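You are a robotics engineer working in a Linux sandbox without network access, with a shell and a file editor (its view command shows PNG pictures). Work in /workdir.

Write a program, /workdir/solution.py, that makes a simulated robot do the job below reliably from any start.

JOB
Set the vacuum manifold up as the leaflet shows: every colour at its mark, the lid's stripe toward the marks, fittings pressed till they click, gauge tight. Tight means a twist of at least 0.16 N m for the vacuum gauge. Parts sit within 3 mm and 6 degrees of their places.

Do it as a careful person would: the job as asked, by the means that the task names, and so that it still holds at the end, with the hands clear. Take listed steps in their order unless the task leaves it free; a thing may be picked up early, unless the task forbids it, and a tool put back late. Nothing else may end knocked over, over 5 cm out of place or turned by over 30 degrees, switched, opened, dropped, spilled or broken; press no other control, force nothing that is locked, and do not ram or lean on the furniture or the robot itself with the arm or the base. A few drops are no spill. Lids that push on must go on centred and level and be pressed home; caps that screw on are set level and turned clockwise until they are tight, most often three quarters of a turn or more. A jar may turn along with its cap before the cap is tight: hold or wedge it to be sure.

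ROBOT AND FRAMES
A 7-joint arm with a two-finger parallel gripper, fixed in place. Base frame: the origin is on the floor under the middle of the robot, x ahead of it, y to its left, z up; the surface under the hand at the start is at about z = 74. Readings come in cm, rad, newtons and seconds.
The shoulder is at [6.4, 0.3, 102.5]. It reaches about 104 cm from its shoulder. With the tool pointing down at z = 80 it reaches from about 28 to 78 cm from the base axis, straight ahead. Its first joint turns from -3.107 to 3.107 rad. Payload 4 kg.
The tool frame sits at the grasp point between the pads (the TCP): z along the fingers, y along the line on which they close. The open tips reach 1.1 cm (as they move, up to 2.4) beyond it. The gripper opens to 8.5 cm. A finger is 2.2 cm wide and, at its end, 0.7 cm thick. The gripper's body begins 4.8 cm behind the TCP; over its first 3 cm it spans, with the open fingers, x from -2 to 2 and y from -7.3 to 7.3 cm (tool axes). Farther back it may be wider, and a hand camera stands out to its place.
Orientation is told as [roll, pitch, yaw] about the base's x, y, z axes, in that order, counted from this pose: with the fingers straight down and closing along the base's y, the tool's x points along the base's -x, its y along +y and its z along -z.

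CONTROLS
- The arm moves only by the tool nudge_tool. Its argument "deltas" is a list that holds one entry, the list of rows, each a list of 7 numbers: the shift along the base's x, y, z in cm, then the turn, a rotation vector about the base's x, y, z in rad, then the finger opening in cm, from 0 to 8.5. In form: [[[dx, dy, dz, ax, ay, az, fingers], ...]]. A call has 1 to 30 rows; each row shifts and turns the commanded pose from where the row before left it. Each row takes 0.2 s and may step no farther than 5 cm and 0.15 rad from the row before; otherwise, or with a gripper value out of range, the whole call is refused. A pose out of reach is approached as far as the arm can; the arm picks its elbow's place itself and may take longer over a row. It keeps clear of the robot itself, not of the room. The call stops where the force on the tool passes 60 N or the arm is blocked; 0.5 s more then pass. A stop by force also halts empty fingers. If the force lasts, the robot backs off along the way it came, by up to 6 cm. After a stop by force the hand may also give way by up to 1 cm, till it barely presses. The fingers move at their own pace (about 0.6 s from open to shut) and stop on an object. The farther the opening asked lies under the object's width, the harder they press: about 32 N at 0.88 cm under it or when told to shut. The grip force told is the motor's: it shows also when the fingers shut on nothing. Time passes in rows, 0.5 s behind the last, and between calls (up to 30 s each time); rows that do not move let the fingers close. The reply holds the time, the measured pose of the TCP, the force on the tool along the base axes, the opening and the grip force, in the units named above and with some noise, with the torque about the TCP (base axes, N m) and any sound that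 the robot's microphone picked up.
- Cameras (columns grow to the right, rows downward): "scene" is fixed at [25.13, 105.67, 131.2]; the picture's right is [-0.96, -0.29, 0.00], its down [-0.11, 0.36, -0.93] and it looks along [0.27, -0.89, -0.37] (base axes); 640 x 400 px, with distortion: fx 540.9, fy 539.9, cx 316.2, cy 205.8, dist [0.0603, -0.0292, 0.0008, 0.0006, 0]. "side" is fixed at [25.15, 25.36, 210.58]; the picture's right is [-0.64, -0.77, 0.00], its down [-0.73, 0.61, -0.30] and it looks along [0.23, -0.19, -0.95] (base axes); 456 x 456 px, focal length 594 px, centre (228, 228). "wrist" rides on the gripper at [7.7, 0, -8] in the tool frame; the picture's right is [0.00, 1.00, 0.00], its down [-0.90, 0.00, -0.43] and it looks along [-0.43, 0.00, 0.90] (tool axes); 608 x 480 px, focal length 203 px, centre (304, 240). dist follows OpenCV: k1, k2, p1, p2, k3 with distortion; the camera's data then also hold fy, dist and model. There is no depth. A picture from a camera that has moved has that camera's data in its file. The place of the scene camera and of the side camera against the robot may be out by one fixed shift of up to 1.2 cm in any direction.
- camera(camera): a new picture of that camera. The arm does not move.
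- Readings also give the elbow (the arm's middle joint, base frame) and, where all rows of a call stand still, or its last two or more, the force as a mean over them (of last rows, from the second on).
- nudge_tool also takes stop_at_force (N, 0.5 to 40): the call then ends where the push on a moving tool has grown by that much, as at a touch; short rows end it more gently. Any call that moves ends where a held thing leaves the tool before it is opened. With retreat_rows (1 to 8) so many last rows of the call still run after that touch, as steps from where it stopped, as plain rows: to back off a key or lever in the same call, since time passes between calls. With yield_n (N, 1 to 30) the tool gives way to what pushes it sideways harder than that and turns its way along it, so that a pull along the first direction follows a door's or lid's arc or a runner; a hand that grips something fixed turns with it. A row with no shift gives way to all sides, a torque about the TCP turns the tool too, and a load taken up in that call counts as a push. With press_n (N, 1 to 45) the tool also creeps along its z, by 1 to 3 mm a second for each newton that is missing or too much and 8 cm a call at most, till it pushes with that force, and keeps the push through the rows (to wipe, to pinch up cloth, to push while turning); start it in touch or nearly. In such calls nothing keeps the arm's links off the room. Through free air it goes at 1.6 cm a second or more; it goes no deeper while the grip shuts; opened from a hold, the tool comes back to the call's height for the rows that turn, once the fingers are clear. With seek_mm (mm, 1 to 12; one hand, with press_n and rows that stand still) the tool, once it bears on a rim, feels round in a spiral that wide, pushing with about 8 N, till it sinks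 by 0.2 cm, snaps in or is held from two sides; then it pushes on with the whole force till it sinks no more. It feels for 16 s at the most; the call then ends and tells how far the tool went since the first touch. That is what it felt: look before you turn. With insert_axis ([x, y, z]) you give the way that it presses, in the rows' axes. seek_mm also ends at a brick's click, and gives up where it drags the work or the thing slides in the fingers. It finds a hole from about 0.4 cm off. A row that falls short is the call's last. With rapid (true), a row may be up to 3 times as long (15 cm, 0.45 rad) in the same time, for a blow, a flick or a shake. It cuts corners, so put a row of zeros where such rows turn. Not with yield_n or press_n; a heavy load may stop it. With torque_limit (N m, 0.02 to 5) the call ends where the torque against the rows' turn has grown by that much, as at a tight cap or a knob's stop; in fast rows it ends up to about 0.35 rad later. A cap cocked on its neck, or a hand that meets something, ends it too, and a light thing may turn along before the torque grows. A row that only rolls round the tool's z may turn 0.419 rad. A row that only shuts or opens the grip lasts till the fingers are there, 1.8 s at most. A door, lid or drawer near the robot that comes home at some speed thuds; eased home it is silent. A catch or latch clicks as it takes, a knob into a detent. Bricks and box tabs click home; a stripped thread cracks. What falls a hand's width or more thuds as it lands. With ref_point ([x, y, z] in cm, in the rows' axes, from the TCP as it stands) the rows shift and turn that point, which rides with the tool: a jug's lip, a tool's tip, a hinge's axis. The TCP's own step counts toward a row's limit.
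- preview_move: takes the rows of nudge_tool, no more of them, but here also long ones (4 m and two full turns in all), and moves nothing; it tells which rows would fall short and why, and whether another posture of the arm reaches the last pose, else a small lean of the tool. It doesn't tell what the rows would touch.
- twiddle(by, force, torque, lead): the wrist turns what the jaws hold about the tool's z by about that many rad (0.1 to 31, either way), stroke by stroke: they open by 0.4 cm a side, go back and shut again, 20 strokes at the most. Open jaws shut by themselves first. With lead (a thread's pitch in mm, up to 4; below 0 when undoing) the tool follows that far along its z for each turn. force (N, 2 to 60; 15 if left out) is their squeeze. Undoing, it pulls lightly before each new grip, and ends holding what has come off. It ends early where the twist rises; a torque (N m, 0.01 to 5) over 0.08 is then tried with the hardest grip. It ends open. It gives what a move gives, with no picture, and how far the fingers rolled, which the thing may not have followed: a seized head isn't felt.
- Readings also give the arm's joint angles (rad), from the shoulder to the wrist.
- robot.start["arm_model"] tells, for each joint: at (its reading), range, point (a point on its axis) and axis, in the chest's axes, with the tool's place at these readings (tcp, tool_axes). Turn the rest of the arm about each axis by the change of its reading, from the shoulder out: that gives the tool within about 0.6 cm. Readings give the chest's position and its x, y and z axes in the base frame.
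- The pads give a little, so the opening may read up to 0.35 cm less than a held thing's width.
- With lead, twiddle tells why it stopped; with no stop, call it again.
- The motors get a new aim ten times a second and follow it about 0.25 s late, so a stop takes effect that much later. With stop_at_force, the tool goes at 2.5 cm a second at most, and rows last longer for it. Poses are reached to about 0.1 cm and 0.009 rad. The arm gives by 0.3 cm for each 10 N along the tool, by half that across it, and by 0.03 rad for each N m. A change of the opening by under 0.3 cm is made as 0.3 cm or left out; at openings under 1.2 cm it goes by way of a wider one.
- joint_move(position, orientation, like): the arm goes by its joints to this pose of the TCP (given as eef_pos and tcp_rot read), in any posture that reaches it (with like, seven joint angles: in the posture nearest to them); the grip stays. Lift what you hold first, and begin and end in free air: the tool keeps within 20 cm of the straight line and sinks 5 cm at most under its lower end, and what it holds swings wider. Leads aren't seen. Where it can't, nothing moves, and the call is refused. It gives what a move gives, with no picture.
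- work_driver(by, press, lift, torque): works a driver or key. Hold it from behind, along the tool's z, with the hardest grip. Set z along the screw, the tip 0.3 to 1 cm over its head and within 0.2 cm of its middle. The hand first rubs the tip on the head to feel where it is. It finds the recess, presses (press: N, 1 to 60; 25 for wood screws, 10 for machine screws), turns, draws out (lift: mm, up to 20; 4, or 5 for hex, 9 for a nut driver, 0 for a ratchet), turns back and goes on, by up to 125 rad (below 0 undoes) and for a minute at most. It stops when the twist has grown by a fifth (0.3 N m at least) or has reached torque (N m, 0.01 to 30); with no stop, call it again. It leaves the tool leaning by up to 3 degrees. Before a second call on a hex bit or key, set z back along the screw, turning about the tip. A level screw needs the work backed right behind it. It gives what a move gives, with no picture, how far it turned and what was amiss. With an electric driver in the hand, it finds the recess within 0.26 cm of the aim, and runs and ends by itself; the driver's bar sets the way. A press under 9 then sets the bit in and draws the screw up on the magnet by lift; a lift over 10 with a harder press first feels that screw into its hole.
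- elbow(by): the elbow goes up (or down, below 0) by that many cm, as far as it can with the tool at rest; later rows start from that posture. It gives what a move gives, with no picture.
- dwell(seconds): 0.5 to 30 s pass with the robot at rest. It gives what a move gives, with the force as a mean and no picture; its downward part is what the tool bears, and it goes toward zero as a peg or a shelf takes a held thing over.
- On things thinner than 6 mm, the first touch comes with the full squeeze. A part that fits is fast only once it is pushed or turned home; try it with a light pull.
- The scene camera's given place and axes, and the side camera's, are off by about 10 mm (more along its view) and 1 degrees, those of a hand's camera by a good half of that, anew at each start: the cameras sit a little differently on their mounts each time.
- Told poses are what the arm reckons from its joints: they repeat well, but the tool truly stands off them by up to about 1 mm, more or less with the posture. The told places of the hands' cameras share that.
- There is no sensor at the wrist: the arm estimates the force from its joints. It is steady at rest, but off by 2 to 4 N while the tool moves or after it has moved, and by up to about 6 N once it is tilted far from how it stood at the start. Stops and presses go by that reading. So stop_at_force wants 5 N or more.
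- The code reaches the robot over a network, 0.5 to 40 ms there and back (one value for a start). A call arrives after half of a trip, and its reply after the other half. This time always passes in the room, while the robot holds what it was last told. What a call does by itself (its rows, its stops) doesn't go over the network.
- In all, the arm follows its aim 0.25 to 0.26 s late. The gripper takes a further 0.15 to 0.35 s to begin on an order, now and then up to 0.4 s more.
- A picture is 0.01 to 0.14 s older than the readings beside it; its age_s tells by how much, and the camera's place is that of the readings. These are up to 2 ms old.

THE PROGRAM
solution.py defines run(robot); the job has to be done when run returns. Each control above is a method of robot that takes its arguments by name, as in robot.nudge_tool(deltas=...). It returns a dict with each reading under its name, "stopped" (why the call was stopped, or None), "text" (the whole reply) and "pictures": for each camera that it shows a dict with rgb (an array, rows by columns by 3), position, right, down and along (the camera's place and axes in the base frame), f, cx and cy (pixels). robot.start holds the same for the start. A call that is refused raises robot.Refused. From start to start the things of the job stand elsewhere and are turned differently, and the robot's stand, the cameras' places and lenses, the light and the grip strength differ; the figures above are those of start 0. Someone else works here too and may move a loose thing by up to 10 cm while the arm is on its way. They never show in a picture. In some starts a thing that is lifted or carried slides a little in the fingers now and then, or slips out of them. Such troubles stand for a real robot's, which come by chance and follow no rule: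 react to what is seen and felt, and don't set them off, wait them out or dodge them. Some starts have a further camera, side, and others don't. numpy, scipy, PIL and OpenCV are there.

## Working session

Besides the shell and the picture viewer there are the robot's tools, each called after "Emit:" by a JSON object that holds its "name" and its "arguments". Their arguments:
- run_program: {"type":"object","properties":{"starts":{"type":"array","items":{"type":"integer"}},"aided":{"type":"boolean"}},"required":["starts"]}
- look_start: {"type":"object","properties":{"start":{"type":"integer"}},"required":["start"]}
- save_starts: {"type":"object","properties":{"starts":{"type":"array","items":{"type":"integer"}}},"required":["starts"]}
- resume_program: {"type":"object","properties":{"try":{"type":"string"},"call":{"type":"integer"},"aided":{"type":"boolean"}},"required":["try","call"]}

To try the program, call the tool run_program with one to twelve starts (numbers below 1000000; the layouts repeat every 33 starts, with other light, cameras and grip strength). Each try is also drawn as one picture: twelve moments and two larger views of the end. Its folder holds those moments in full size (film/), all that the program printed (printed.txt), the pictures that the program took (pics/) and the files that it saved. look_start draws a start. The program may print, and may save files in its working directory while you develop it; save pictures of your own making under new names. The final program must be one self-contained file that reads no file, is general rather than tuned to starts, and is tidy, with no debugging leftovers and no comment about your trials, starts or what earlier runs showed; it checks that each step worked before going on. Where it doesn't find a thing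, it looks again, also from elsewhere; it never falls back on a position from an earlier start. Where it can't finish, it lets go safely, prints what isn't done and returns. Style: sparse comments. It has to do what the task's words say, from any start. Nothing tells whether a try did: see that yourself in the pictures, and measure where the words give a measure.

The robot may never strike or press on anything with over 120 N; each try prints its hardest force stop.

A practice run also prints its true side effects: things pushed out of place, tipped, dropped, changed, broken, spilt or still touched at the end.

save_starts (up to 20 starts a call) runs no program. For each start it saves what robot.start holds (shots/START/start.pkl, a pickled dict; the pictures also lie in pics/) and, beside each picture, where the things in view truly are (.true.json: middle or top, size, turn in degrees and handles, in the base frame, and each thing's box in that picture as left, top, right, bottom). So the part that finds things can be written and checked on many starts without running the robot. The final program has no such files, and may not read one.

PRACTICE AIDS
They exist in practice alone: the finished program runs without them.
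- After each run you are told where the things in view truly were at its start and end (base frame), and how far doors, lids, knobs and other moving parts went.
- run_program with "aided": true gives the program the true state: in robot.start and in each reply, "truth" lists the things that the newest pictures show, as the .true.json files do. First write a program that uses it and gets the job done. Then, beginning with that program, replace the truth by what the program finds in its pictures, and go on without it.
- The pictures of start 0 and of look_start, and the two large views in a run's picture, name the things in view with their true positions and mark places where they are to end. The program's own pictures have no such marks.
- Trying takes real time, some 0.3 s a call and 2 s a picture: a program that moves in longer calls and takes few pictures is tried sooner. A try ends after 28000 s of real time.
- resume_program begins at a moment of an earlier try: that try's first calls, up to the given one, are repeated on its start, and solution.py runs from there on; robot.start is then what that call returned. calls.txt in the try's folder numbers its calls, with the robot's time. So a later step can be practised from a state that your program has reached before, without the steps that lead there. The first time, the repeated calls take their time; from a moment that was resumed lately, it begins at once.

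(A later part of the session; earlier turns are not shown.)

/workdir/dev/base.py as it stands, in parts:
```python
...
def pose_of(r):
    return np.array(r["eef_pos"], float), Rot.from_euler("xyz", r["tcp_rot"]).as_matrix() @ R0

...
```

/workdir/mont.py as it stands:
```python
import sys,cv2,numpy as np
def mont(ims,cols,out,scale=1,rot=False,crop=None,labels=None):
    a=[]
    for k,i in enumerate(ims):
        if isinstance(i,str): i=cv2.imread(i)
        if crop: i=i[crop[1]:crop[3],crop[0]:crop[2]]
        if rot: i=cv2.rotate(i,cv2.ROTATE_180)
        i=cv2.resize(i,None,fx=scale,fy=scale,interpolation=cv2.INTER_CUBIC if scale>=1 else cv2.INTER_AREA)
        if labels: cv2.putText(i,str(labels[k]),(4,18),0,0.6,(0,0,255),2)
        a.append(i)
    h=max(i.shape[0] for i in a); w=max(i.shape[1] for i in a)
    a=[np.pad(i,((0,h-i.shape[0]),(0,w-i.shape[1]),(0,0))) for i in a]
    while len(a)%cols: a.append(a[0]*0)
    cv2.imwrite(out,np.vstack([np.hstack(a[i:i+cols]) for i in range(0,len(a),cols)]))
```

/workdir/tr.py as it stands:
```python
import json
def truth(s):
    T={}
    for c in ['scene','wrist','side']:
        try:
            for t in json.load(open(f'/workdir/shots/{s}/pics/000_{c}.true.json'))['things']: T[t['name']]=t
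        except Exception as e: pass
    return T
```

View /workdir/v/a.png

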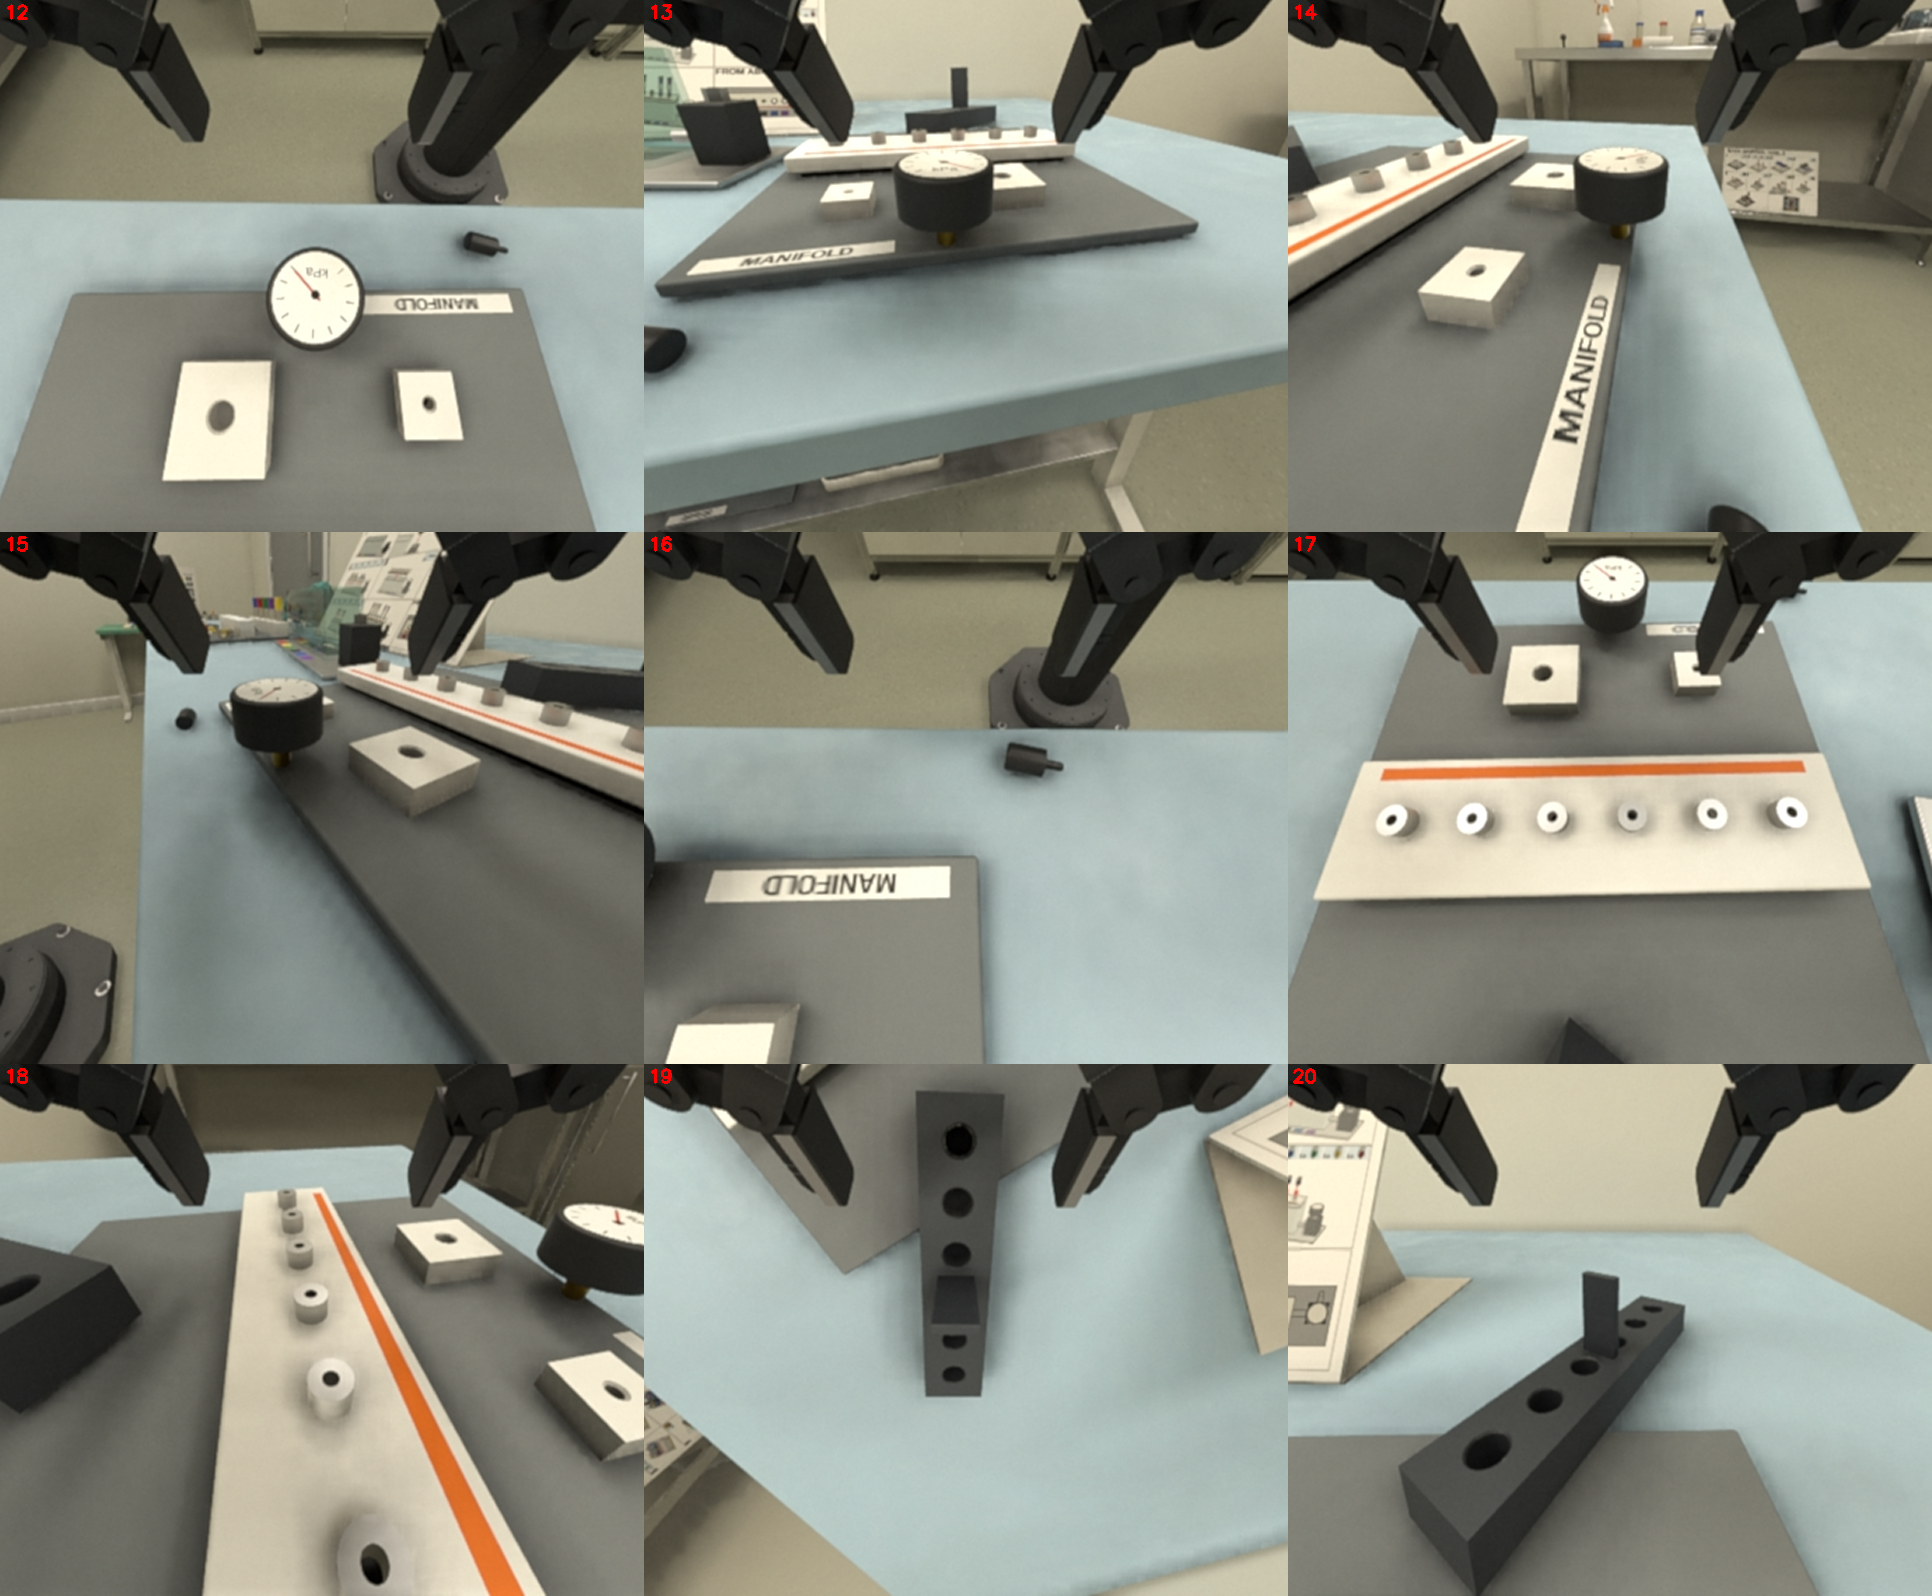

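```bash
cd /workdir; python3 -c "
from mont import *
import pickle
L=pickle.load(open('runs/005_start1/log.pkl','rb'))
idx=[21,22,23,24,25,27,28,29,30,31,32,34]
mont([L[i]['rgb'][:,:,::-1] for i in idx],3,'v/a.png',1.5,True,(94,20,514,340),labels=idx)"
```

```text
(no output)
```

View /workdir/v/a.png

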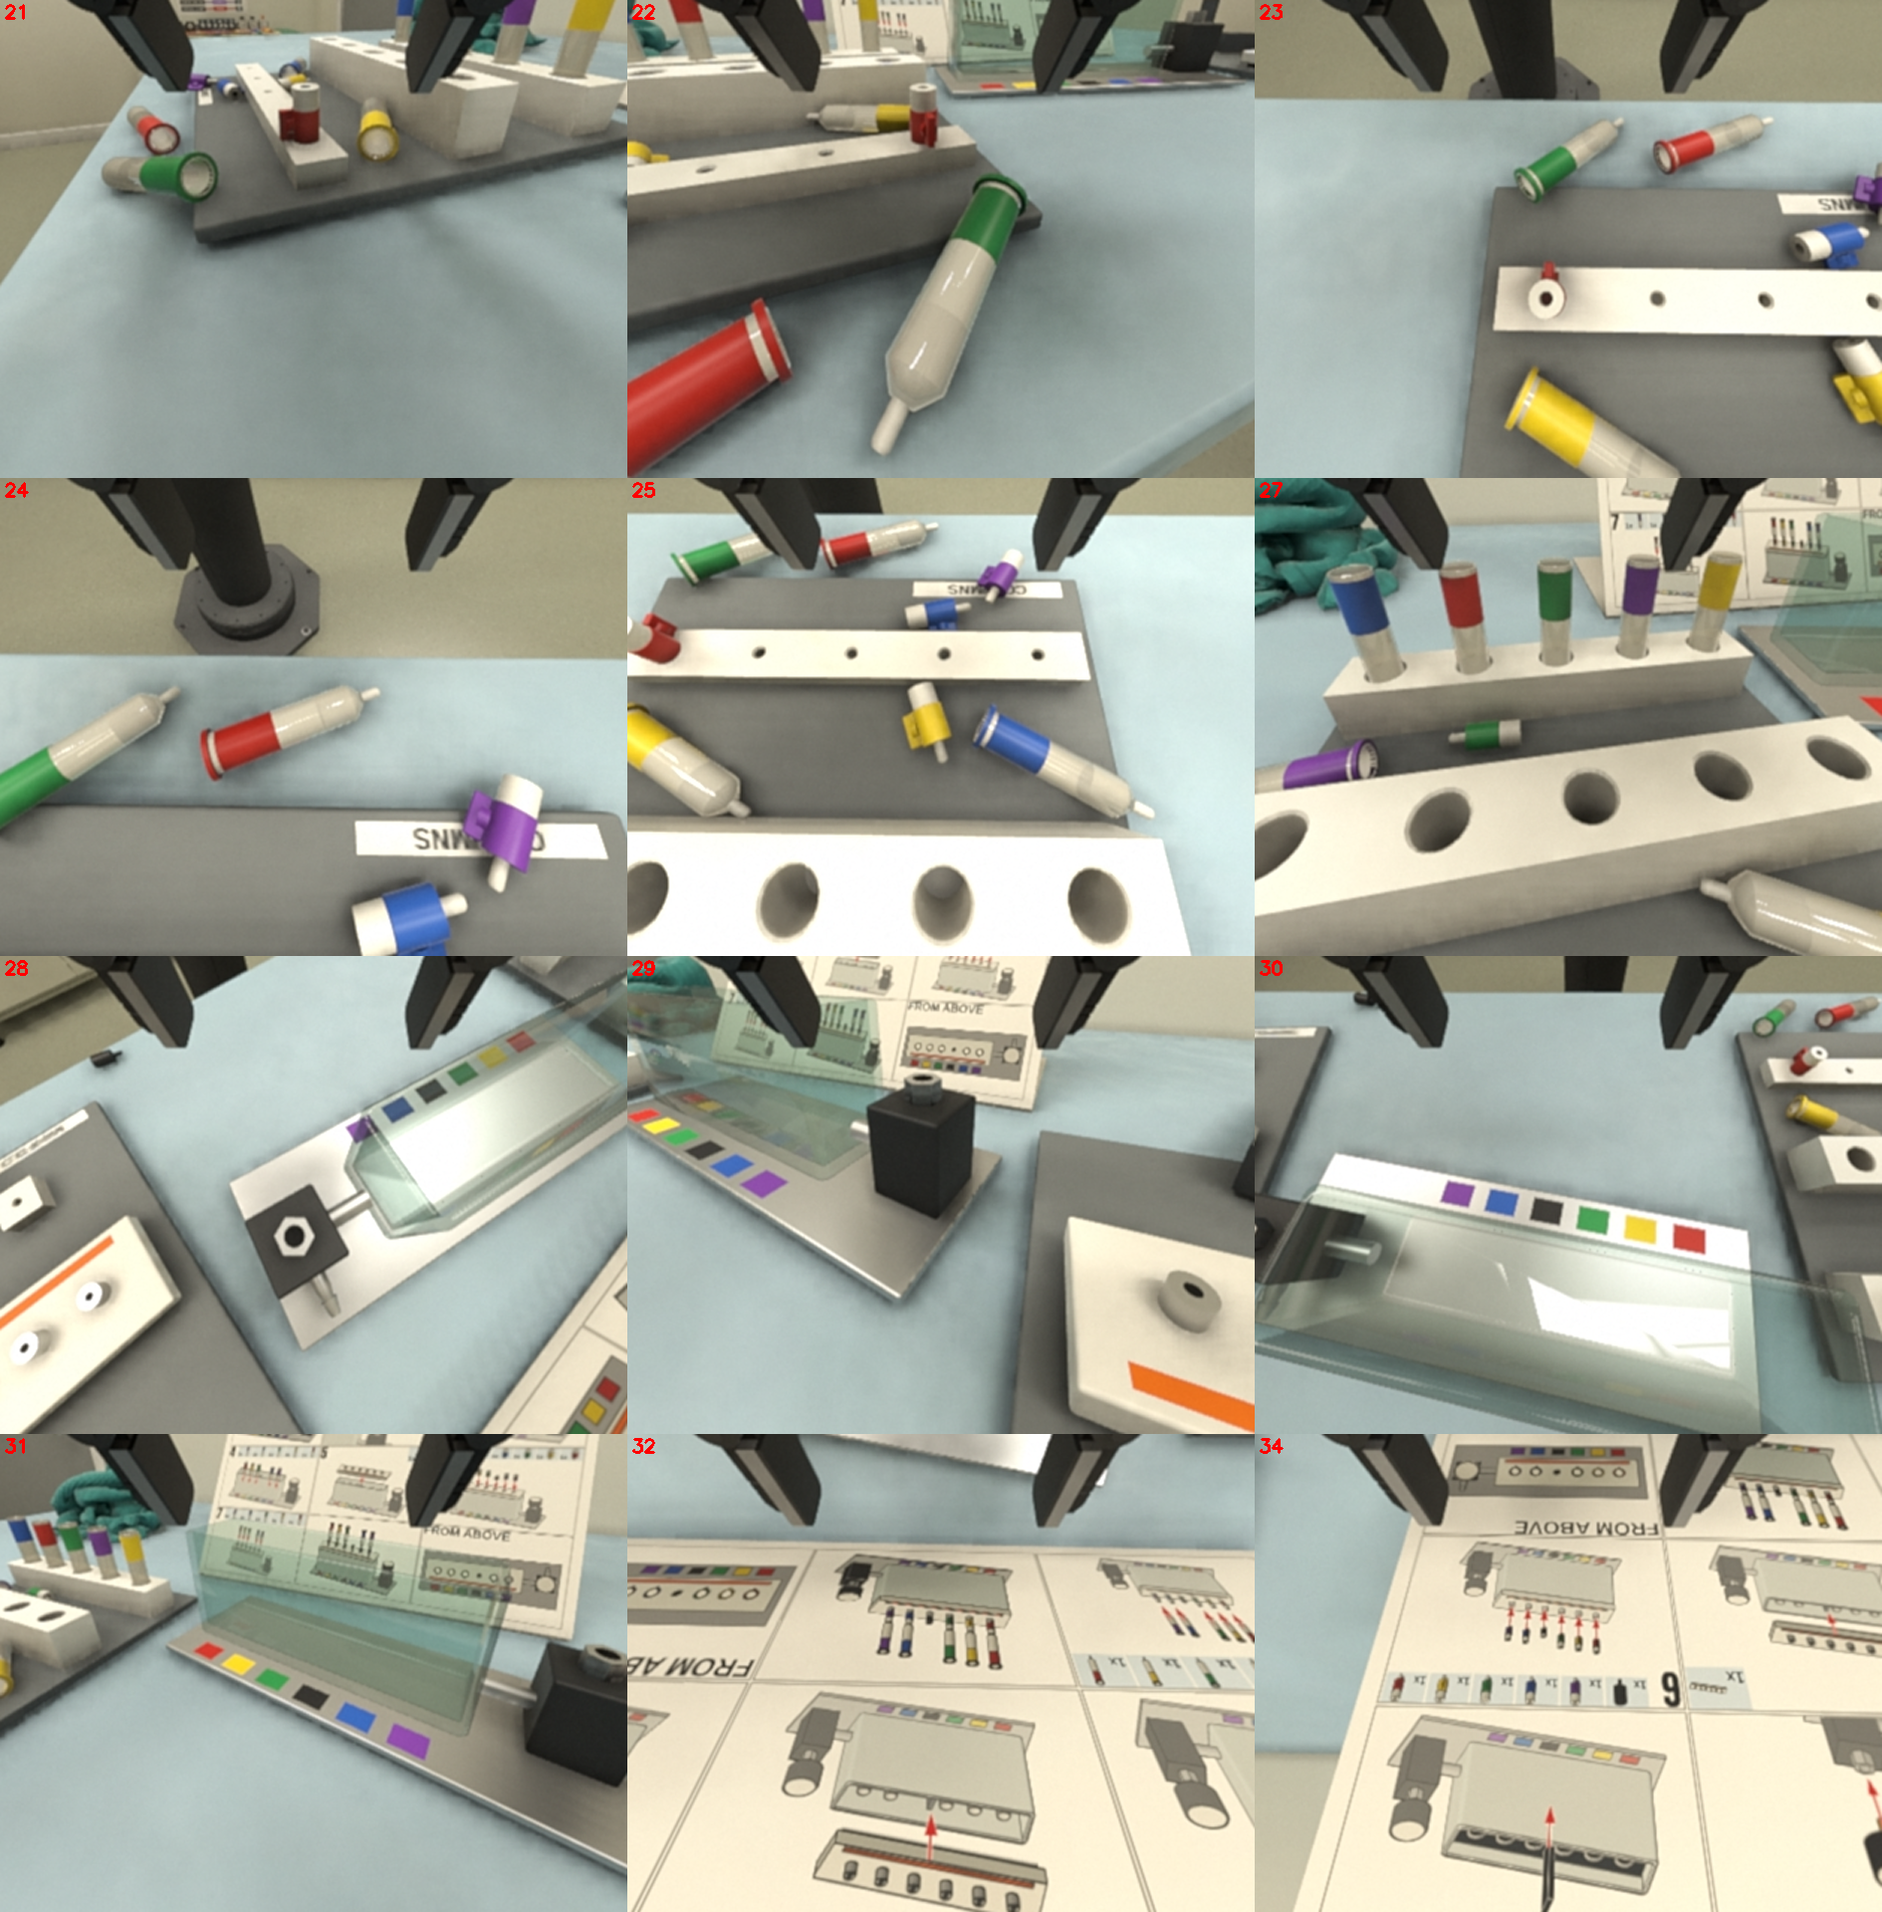

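```bash
cd /workdir; python3 -c "
from mont import *
import pickle
L=pickle.load(open('runs/005_start1/log.pkl','rb'))
g=lambda i,c:L[i]['rgb'][c[1]:c[3],c[0]:c[2],::-1]
mont([g(34,(230,130,450,290)),g(32,(210,170,430,330)),g(33,(200,170,420,330)),g(33,(330,170,550,330))],2,'v/a.png',4)"
```

```text
(no output)
```

View /workdir/v/a.png

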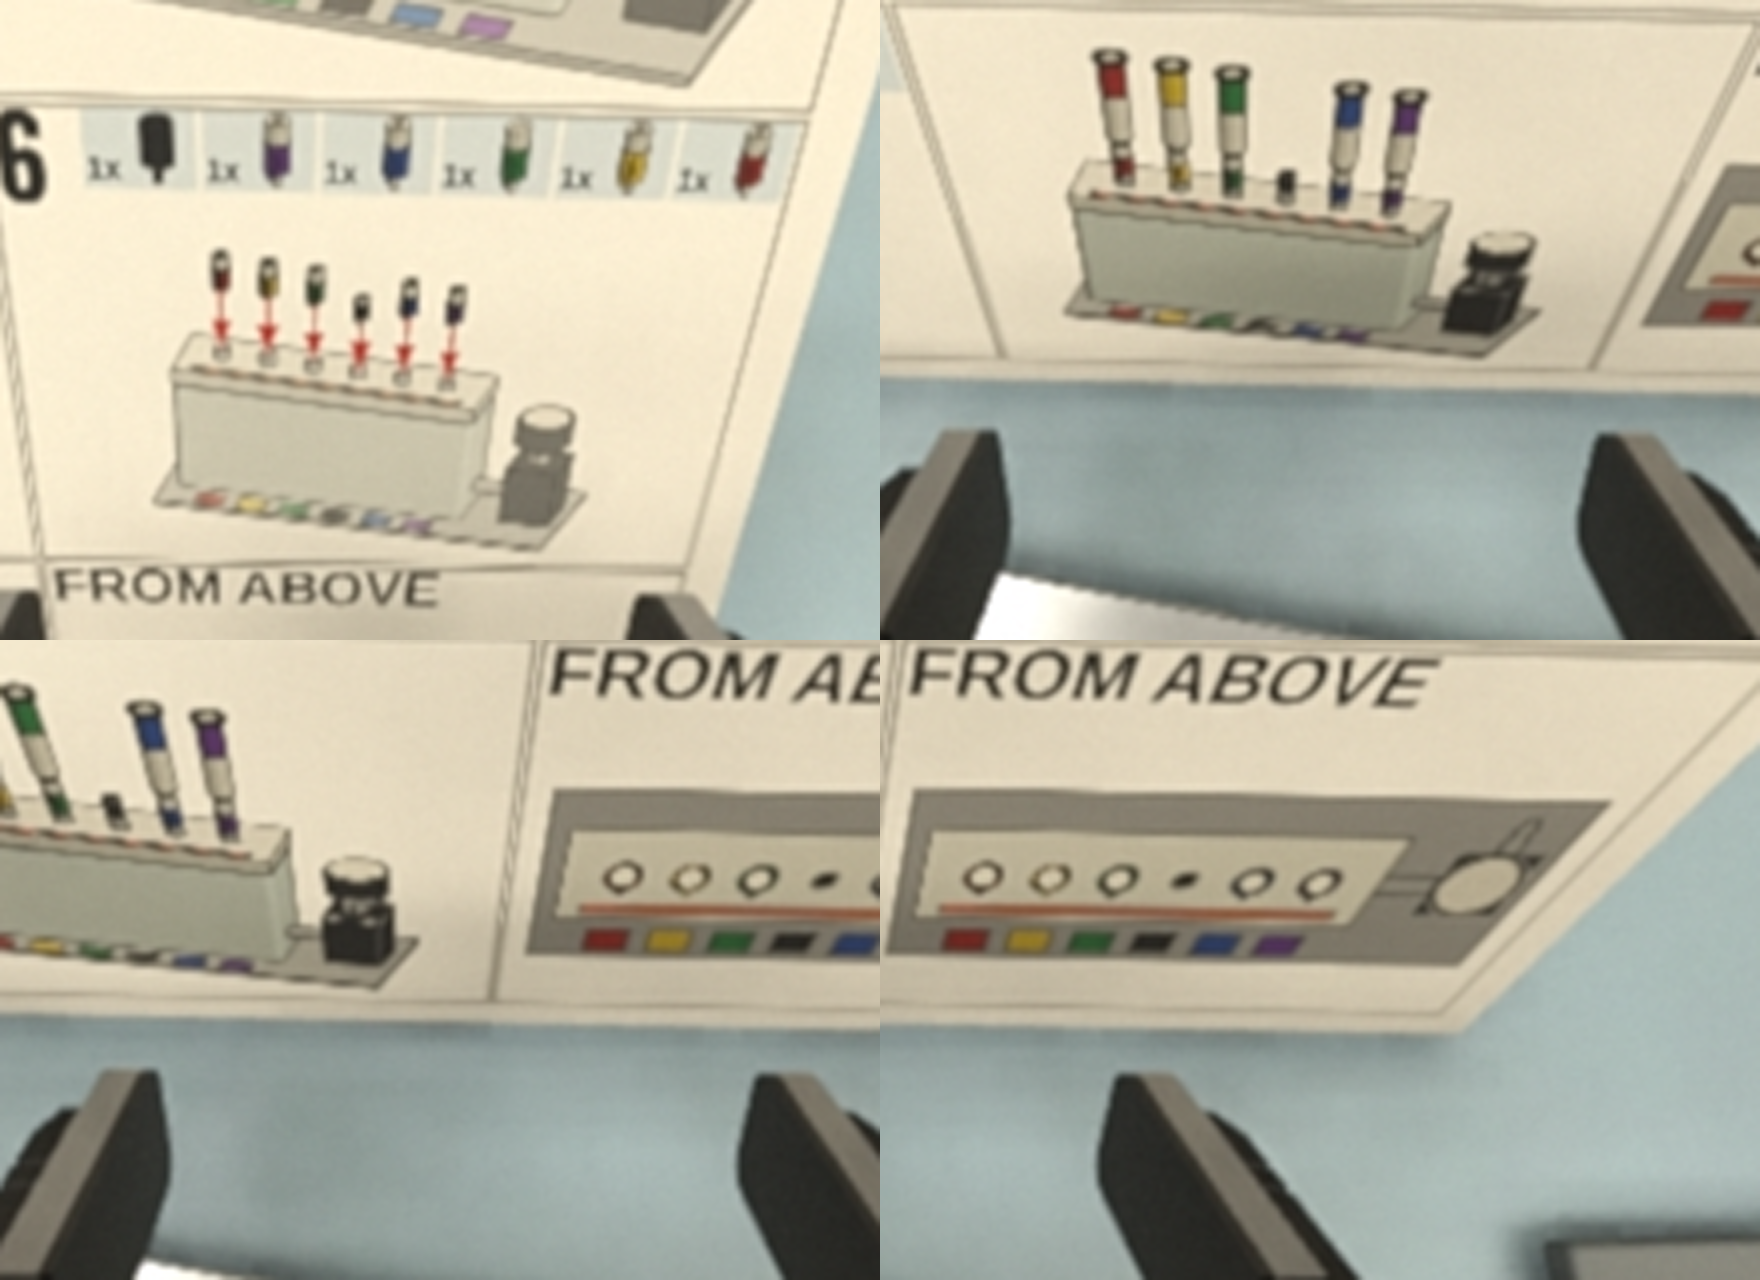

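```bash
cd /workdir; python3 - <<'E'
import pickle,numpy as np,cv2,sys
sys.path.insert(0,'dev')
from base import *
from mont import mont
np.set_printoptions(precision=3,suppress=True,linewidth=200)
ims=[]
for s in range(12):
    d=pickle.load(open(f'shots/{s}/start.pkl','rb')); p,R=pose_of(d); w=d['pictures']['wrist']
    m=d['arm_model']; p2=np.array(m['tcp'])+d['chest position']; R2=np.array(m['tool_axes']).T
    print(s,R.T@(w['position']-p),R2.T@(w['position']-p2),R2.T@w['right'],R2.T@w['along'],w['f'])
    ims.append(w['rgb'][:,:,::-1])
L=pickle.load(open('runs/005_start1/log.pkl','rb'))
X=np.array([np.r_[l['R'].T@(l['position']-l['tcp']),l['R'].T@l['right'],l['R'].T@l['along']] for l in L]);print(X.mean(0),X.std(0))
mont(ims,4,'v/a.png',1.0,False,(90,230,530,450),labels=range(12))
E
```

```text
0 [ 7.77   0.104 -8.02 ] [ 7.758  0.095 -8.022] [-0.001  1.     0.001] [-0.43  -0.001  0.903] 202.7
1 [ 7.6   0.   -8.02] [ 7.602 -0.025 -8.008] [-0.001  1.     0.002] [-0.431 -0.002  0.902] 202.7
2 [ 7.75 -0.04 -8.04] [ 7.766 -0.054 -8.034] [0. 1. 0.] [-0.431 -0.     0.903] 202.7
3 [ 7.72 -0.08 -8.03] [ 7.706 -0.058 -8.024] [-0.001  1.     0.   ] [-0.429 -0.     0.903] 202.7
4 [ 7.65 -0.06 -8.03] [ 7.628 -0.029 -8.022] [ 0.001  1.    -0.001] [-0.43   0.001  0.903] 202.7
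5 [ 7.774  0.    -8.006] [ 7.793  0.031 -7.997] [0.001 1.    0.   ] [-0.431  0.     0.902] 202.7
6 [ 7.72  0.11 -8.01] [ 7.684  0.153 -8.006] [ 0.001  1.    -0.   ] [-0.431  0.     0.902] 202.7
7 [ 7.784  0.03  -8.036] [ 7.767  0.051 -8.042] [-0.001  1.    -0.001] [-0.431  0.001  0.902] 202.7
8 [ 7.614  0.04  -8.015] [ 7.629  0.068 -8.021] [-0.001  1.    -0.   ] [-0.431 -0.     0.902] 202.7
9 [ 7.614 -0.065 -8.045] [ 7.61  -0.069 -8.049] [-0.001  1.     0.   ] [-0.431 -0.     0.902] 202.7
10 [ 7.68  0.06 -8.01] [ 7.691  0.088 -8.009] [-0.001  1.    -0.   ] [-0.429 -0.     0.903] 202.7
11 [ 7.6   -0.015 -8.05 ] [ 7.624  0.005 -8.036] [0.001 1.    0.   ] [-0.431  0.     0.903] 202.7
[ 7.7   -0.009 -7.993 -0.     1.    -0.    -0.43  -0.     0.903] [0.058 0.041 0.028 0.001 0.    0.001 0.001 0.001 0.001]
```

View /workdir/v/a.png

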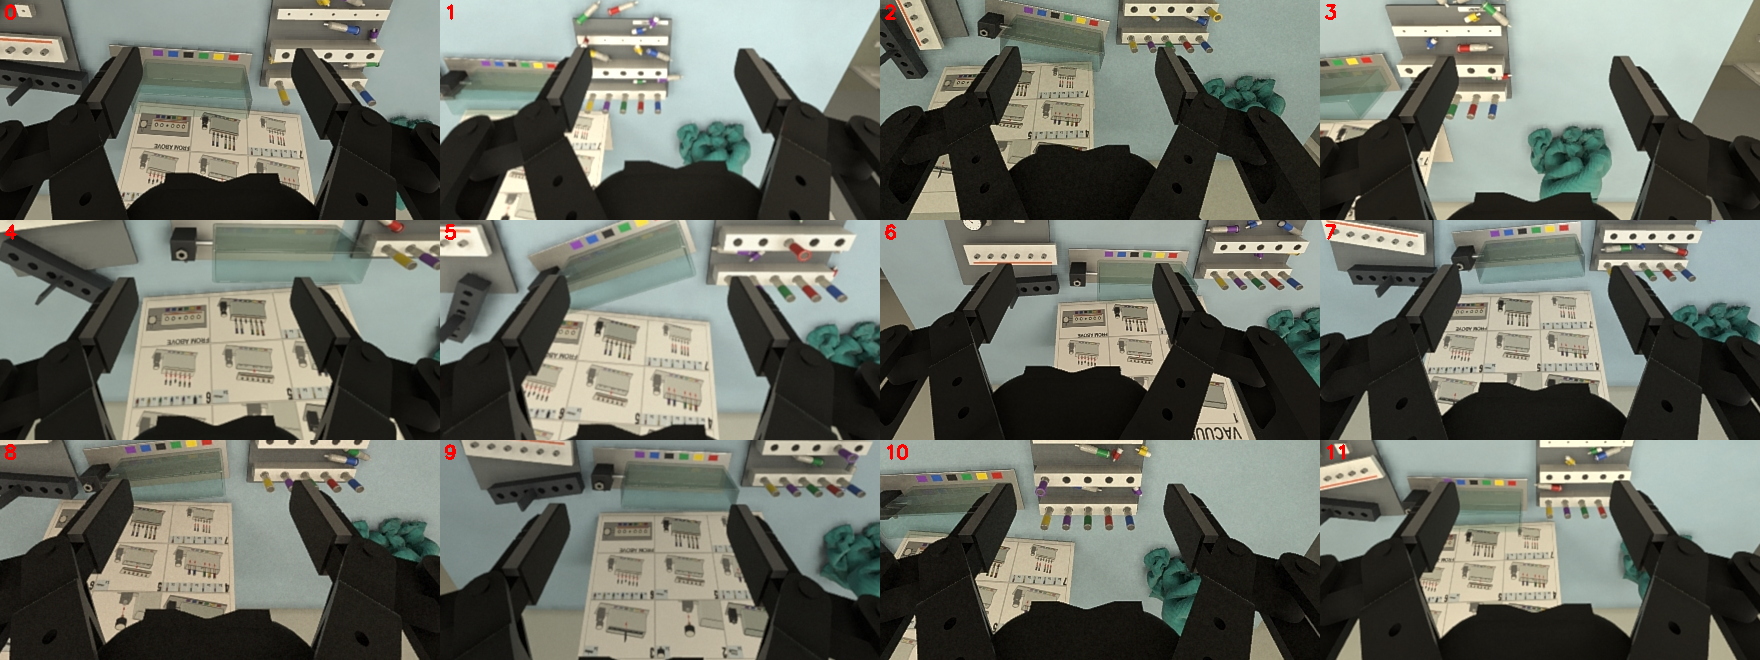

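```bash
cd /workdir; cat > dev/cal0.py <<'E'
import pickle,numpy as np,cv2,sys
sys.path.insert(0,'/workdir/dev')
from base import *
from scipy.optimize import least_squares
from scipy.ndimage import map_coordinates
np.set_printoptions(precision=3,suppress=True,linewidth=200)
L=pickle.load(open('/workdir/runs/005_start1/log.pkl','rb'))
CN=np.array([[0,1,0],[-0.9029,0,-0.4299],[-0.4299,0,0.9029]]).T; CN=Rot.from_matrix(CN).as_matrix()
def cam(l,x,mode=0):
    if mode==0: C=np.c_[l['right'],l['down'],l['along']]; C=Rot.from_matrix(C).as_matrix(); p=np.array(l['position'])
    else: C=l['R']@CN; p=l['tcp']+l['R']@[7.7,0,-8]
    return p+C@x[:3], C@Rot.from_rotvec(x[3:6]).as_matrix()
def proj(l,x,P,mode=0):
    p,C=cam(l,x,mode); q=(np.atleast_2d(P)-p)@C
    f=l['f']*(1+x[6]) if len(x)>6 else l['f']
    c=np.array([l['cx'],l['cy']])-0.5+(x[7:9] if len(x)>7 else 0)
    return q[:,:2]/q[:,2:]*f+c
if __name__=='__main__':
    HUE={0:3,1:52,2:130,4:218,5:275}
    obs=[]
    for i,l in enumerate(L[:12]):
        rgb=l['rgb'].astype(np.float32)/255; hsv=cv2.cvtColor(rgb,cv2.COLOR_RGB2HSV)
        for k,h in HUE.items():
            m=(np.abs((hsv[...,0]-h+180)%360-180)<20)&(hsv[...,1]>0.4)&(hsv[...,2]>0.25)
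            n,lab,st,cen=cv2.connectedComponentsWithStats(m.astype(np.uint8))
            P=np.array([64.4-0.16*k,1.3-3.2*k,74.6]); u=proj(l,np.zeros(6),P)[0]
            c=[j for j in range(1,n) if st[j,4]>40 and np.linalg.norm(cen[j]-u)<45]
            if not c: continue
            j=max(c,key=lambda j:st[j,4])
            core=cv2.erode((lab==j).astype(np.uint8),np.ones((3,3)))>0
            big=cv2.dilate((lab==j).astype(np.uint8),np.ones((5,5)))>0
            ring=(cv2.dilate((lab==j).astype(np.uint8),np.ones((7,7)))>0)&~big
            a=np.median(rgb[core],0); b=np.median(rgb[ring],0)
            d=a-b
            w=np.clip(((rgb-b)@d)/(d@d),0,1); w=np.clip((w-0.3)/0.4,0,1)*big
            ys,xs=np.nonzero(w); ww=w[ys,xs]
            p,C=cam(l,np.zeros(6)); ray=np.c_[(xs-303.5)/l['f'],(ys-239.5)/l['f'],np.ones(len(xs))]@C.T
            ww=ww/np.abs(ray[:,2])**3; X=p+ray*((74.6-p[2])/ray[:,2:]); Xc=(X*ww[:,None]).sum(0)/ww.sum()
            area=ww.sum()*(p[2]-74.6)**2/l['f']**2
            obs.append((i,k,proj(l,np.zeros(6),Xc)[0],area))
    print(np.array([o[3] for o in obs]))
    med=np.median([o[3] for o in obs]); obs=[o for o in obs if abs(o[3]/med-1)<0.2]
    for mode in (0,1):
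      for nx in (6,7,9):
        def res(v):
            x=v[:nx]; P=v[nx:].reshape(6,3)
            return np.concatenate([proj(L[i],x,P[k],mode)[0]-u for i,k,u,a in obs])
        v0=np.r_[np.zeros(nx),np.array([[64.4-0.16*k,1.3-3.2*k,74.6] for k in range(6)]).ravel()]
        r=least_squares(res,v0,loss='soft_l1',f_scale=0.5)
        print(mode,nx,r.x[:nx],'rms',np.sqrt(np.mean(r.fun**2)))
        if nx==6:
            print(r.x[nx:].reshape(6,3)); e=r.fun.reshape(-1,2)
            print(np.array([e[[o[0]==i for o in obs]].mean(0) for i in range(12)]).T)
E
python3 dev/cal0.py
```

```text
[2.955 2.901 3.095 3.11  3.084 2.923 2.931 3.127 3.167 3.238 3.076 3.076 3.154 3.099 3.094 2.881 3.123 3.381 3.604 3.457 3.012 2.978 3.149 3.146 3.055 2.917 2.905 3.137 3.245 3.299 2.984 3.23  3.11
 3.179 3.254 3.226 3.403 3.244 3.246 3.44  3.096 3.283 3.142 3.127 3.178 3.012 3.306 3.184 3.318 3.378 3.224 3.257 3.447 3.034 3.168 3.139 3.242]
0 6 [-0.63   0.179 -0.54   0.002  0.001  0.007] rms 6.264803850971406
[[ 64.917   1.278  74.883]
 [ 64.722  -2.037  74.858]
 [ 64.528  -5.356  74.867]
 [ 73.858 -11.684  75.973]
 [ 64.137 -11.983  74.803]
 [ 63.907 -15.317  74.818]]
[[ -0.426  -0.452   0.033   0.162   0.05   -0.025  -0.12   -0.094   0.524   0.2   -20.423  25.024]
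 [  0.109   0.371  -0.298  -0.043   0.681   0.546  -0.011  -0.227  -0.223   0.384  -9.235  -7.118]]
0 7 [-0.655  0.134 -0.448 -0.001  0.002  0.007 -0.009] rms 6.277987870602434
0 9 [-0.692  0.024 -0.387  0.004  0.004  0.008 -0.014  0.271 -2.411] rms 6.261417281516307
1 6 [-0.572  0.228 -0.498  0.004 -0.002  0.007] rms 6.2764869054023125
[[ 64.837   1.318  74.879]
 [ 64.64   -1.991  74.852]
 [ 64.446  -5.302  74.859]
 [ 63.577  -8.819  75.208]
 [ 64.056 -11.919  74.782]
 [ 63.826 -15.251  74.792]]
[[ -0.482  -0.322   0.026   0.171   0.144  -0.057   0.071  -0.28    0.39    0.149 -20.74   24.875]
 [  0.083   0.353  -0.25   -0.147   0.748   0.675   0.03   -0.194  -0.35    0.464  -9.059  -7.303]]
1 7 [-0.603  0.181 -0.392  0.    -0.     0.007 -0.011] rms 6.288421811378974
1 9 [-0.625  0.108 -0.366  0.005  0.003  0.008 -0.013  0.595 -1.757] rms 6.269475761790627
```

```bash
cd /workdir; python3 - <<'E'
import pickle,numpy as np,cv2,sys
sys.path.insert(0,'dev')
from tr import truth
from cal0 import proj
np.set_printoptions(precision=2,suppress=True,linewidth=220)
for s in range(33):
    d=pickle.load(open(f'shots/{s}/start.pkl','rb')); w=d['pictures']['wrist']; T=truth(s)['manifold tank']
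    rgb=w['rgb'].astype(np.float32)/255; hsv=cv2.cvtColor(rgb,cv2.COLOR_RGB2HSV)
    m=(rgb[...,2]>rgb[...,0]*1.02)&(hsv[...,1]<0.45)&(hsv[...,2]>0.25)
    t=np.median(rgb[m],0)
    wh=rgb[(rgb[...,0]>=rgb[...,2])&(rgb.max(2)<0.99)]; wh=wh[wh.sum(1)>np.percentile(wh.sum(1),98)]; wh=np.median(wh,0)
    n=rgb/t*np.array([0.58,0.70,0.78],np.float32); hs=cv2.cvtColor(n,cv2.COLOR_RGB2HSV)
    out=[]
    for h in (3,25,52,130,218,275):
        mm=(np.abs((hs[...,0]-h+180)%360-180)<(11 if h<60 else 22))&(hs[...,1]>0.5)&(hs[...,2]>0.3)
        mm=cv2.erode(mm.astype(np.uint8),np.ones((2,2)))>0
        out.append('%4.0f %.2f %.2f'%(np.median((hs[mm][:,0]+30)%360-30),*np.median(hs[mm][:,1:],0)) if mm.sum()>3 else ' '*14)
    g=rgb.mean(2); noise=np.median(np.abs(g-cv2.GaussianBlur(g,(0,0),2))[m])*1.48*255
    print('%2d'%s,t,t/t[1],wh/wh[1],'%.2f'%wh[1],'|'.join(out),'%.1f'%noise,'%.2f'%(np.median(g[440:470,280:330])))
E
```

```text
 0 [0.61 0.66 0.64] [0.92 1.   0.96] [1.05 1.   0.89] 0.85    3 0.71 0.61|              |  55 0.73 0.62| 139 0.63 0.57| 222 0.67 0.61| 267 0.58 0.65 0.9 0.07
 1 [0.77 0.85 0.84] [0.91 1.   0.99] [1.04 1.   0.89] 0.85    1 0.60 0.63|              |  56 0.61 0.62| 140 0.53 0.58| 222 0.61 0.63| 267 0.55 0.64 1.4 0.12
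 2 [0.57 0.63 0.59] [0.91 1.   0.94] [1.04 1.   0.86] 0.83    3 0.66 0.61|              |  55 0.75 0.58| 138 0.61 0.55| 221 0.67 0.60| 266 0.57 0.67 2.5 0.04
 3 [0.76 0.82 0.78] [0.93 1.   0.96] [1.06 1.   0.87] 0.84    3 0.63 0.57|              |  59 0.68 0.73| 139 0.56 0.51| 221 0.67 0.61| 267 0.57 0.66 0.9 0.11
 4 [0.62 0.67 0.65] [0.91 1.   0.96] [1.02 1.   0.9 ] 0.92    2 0.63 0.58|  22 0.64 0.71|  56 0.69 0.50| 139 0.56 0.48| 222 0.64 0.59| 267 0.57 0.68 0.9 0.08
 5 [0.7  0.76 0.75] [0.92 1.   0.98] [1.02 1.   0.93] 0.95    2 0.63 0.44|              |  61 0.63 0.82| 140 0.57 0.57| 221 0.66 0.69| 267 0.59 0.70 1.1 0.09
 6 [0.61 0.65 0.63] [0.93 1.   0.97] [1.05 1.   0.9 ] 0.86    4 0.68 0.61|              |  57 0.68 0.59| 139 0.56 0.57| 222 0.66 0.60| 268 0.54 0.55 1.0 0.04
 7 [0.63 0.71 0.71] [0.89 1.   1.  ] [1.02 1.   0.92] 0.92    2 0.64 0.61|              |  56 0.68 0.84| 140 0.57 0.54| 222 0.64 0.63| 266 0.55 0.67 1.4 0.08
 8 [0.6  0.64 0.62] [0.93 1.   0.96] [1.06 1.   0.88] 0.85    3 0.67 0.67|  21 0.54 0.74|  56 0.74 0.81| 138 0.60 0.55| 222 0.65 0.62| 268 0.57 0.61 2.4 0.08
 9 [0.52 0.57 0.56] [0.9  1.   0.98] [1.04 1.   0.9 ] 0.77    2 0.63 0.68|              |  55 0.67 0.82| 139 0.56 0.49| 222 0.65 0.69| 266 0.55 0.68 1.2 0.08
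10 [0.62 0.67 0.64] [0.92 1.   0.95] [1.05 1.   0.87] 0.87    3 0.66 0.61|  21 0.56 0.74|  56 0.68 0.83| 139 0.60 0.56| 222 0.66 0.60| 267 0.56 0.57 2.4 0.06
11 [0.67 0.73 0.71] [0.92 1.   0.96] [1.06 1.   0.87] 0.84    3 0.63 0.59|              |  56 0.63 0.81| 138 0.59 0.51| 222 0.64 0.67| 264 0.53 0.60 0.9 0.08
12 [0.65 0.72 0.7 ] [0.9  1.   0.97] [1.03 1.   0.88] 0.80    2 0.60 0.56|              |  58 0.59 0.78| 141 0.55 0.56| 222 0.61 0.64| 266 0.53 0.64 1.1 0.08
13 [0.7  0.75 0.72] [0.93 1.   0.96] [1.08 1.   0.86] 0.84    3 0.64 0.62|              |  56 0.67 0.80| 138 0.54 0.56| 223 0.65 0.66| 268 0.58 0.63 1.0 0.07
14 [0.48 0.53 0.5 ] [0.9  1.   0.93] [1.07 1.   0.88] 0.82    2 0.67 0.82|              |  52 0.71 0.90| 138 0.56 0.68| 223 0.64 0.79| 270 0.56 0.76 2.7 0.06
15 [0.62 0.67 0.64] [0.93 1.   0.96] [1.06 1.   0.88] 0.81    3 0.69 0.58|              |  56 0.66 0.76| 138 0.56 0.54| 221 0.67 0.61| 268 0.56 0.59 1.4 0.06
16 [0.61 0.66 0.63] [0.93 1.   0.96] [1.04 1.   0.88] 0.86    4 0.71 0.60|  25 0.70 0.65|  57 0.72 0.77| 138 0.57 0.51| 221 0.70 0.68| 267 0.57 0.65 1.2 0.08
17 [0.56 0.63 0.6 ] [0.9  1.   0.96] [1.03 1.   0.89] 0.80    3 0.61 0.66|              |  56 0.68 0.80| 139 0.58 0.57| 222 0.63 0.69| 266 0.59 0.66 0.8 0.07
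18 [0.62 0.69 0.68] [0.9  1.   0.99] [1.03 1.   0.92] 0.84    2 0.67 0.62|              |  56 0.67 0.68| 140 0.58 0.51| 222 0.67 0.55| 267 0.56 0.61 1.6 0.07
19 [0.66 0.73 0.7 ] [0.9  1.   0.96] [1.04 1.   0.87] 0.89    2 0.61 0.61|              |  56 0.62 0.71| 138 0.58 0.54| 222 0.63 0.64| 266 0.54 0.63 2.1 0.08
20 [0.68 0.78 0.76] [0.87 1.   0.97] [1.   1.   0.89] 0.96    2 0.67 0.54|  23 0.51 0.70|  57 0.69 0.79| 139 0.57 0.55| 222 0.67 0.55| 266 0.57 0.61 1.0 0.12
21 [0.64 0.72 0.71] [0.88 1.   0.98] [1.01 1.   0.9 ] 0.88    2 0.69 0.45|              |  55 0.65 0.62| 140 0.58 0.47| 222 0.67 0.62| 266 0.55 0.44 1.1 0.64
22 [0.45 0.68 0.59] [0.67 1.   0.87] [0.94 1.   0.93] 0.99    1 0.73 1.04|  33 0.67 1.07|              |              | 233 0.56 1.01| 292 0.53 1.01 9.7 0.14
23 [0.6  0.67 0.65] [0.9  1.   0.98] [1.03 1.   0.89] 0.83    2 0.69 0.41|              |  56 0.63 0.79| 139 0.57 0.47| 222 0.64 0.59| 267 0.59 0.53 1.3 0.07
24 [0.56 0.65 0.62] [0.87 1.   0.96] [1.   1.   0.88] 0.88    2 0.66 0.63|              |  56 0.69 0.86| 138 0.59 0.43| 222 0.66 0.69| 267 0.57 0.60 1.9 0.09
25 [0.56 0.62 0.58] [0.92 1.   0.94] [1.05 1.   0.86] 0.82    4 0.68 0.46|  21 0.54 0.75|  55 0.74 0.61| 137 0.55 0.38| 221 0.64 0.45| 268 0.58 0.50 1.5 0.08
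26 [0.87 0.93 0.94] [0.93 1.   1.01] [1.04 1.   0.9 ] 0.91    2 0.61 0.54|              |  60 0.59 0.64| 140 0.55 0.53| 221 0.66 0.57| 265 0.54 0.64 2.1 0.14
27 [0.68 0.77 0.76] [0.88 1.   0.98] [1.02 1.   0.88] 0.85    2 0.61 0.47|              |  55 0.66 0.59| 139 0.57 0.37| 222 0.65 0.61| 266 0.54 0.46 2.5 0.08
28 [0.29 0.41 0.36] [0.7  1.   0.89] [1.03 1.   0.93] 0.85    1 0.69 1.36|  32 0.64 1.63|              |              |              |               11.9 0.09
29 [0.65 0.77 0.76] [0.85 1.   0.99] [0.98 1.   0.93] 0.96    2 0.68 0.63|  25 0.67 0.75|  57 0.72 0.80| 140 0.59 0.52| 221 0.68 0.63| 267 0.58 0.66 1.9 0.11
30 [0.85 0.92 0.87] [0.92 1.   0.94] [1.01 1.   0.88] 0.93    4 0.65 0.57|              |  55 0.68 0.54| 139 0.58 0.54| 221 0.65 0.64| 267 0.57 0.66 1.4 0.79
31 [0.61 0.65 0.63] [0.93 1.   0.96] [1.05 1.   0.88] 0.82    3 0.66 0.58|              |  56 0.66 0.79| 139 0.58 0.54| 223 0.65 0.60| 266 0.55 0.65 1.0 0.07
32 [0.6  0.66 0.65] [0.91 1.   0.99] [1.05 1.   0.9 ] 0.87    2 0.64 0.58|              |  55 0.70 0.71| 140 0.59 0.52| 222 0.65 0.60| 266 0.56 0.68 2.2 0.08
```

```bash
cd /workdir; python3 - <<'E'
import pickle,numpy as np,cv2,sys
from mont import mont
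idx=[22,28,26,30,14,21]
ims=[pickle.load(open(f'shots/{s}/start.pkl','rb'))['pictures']['wrist']['rgb'][:,:,::-1] for s in idx]
mont(ims,3,'v/a.png',1.0,False,labels=idx)
E
```

```text
(no output)
```

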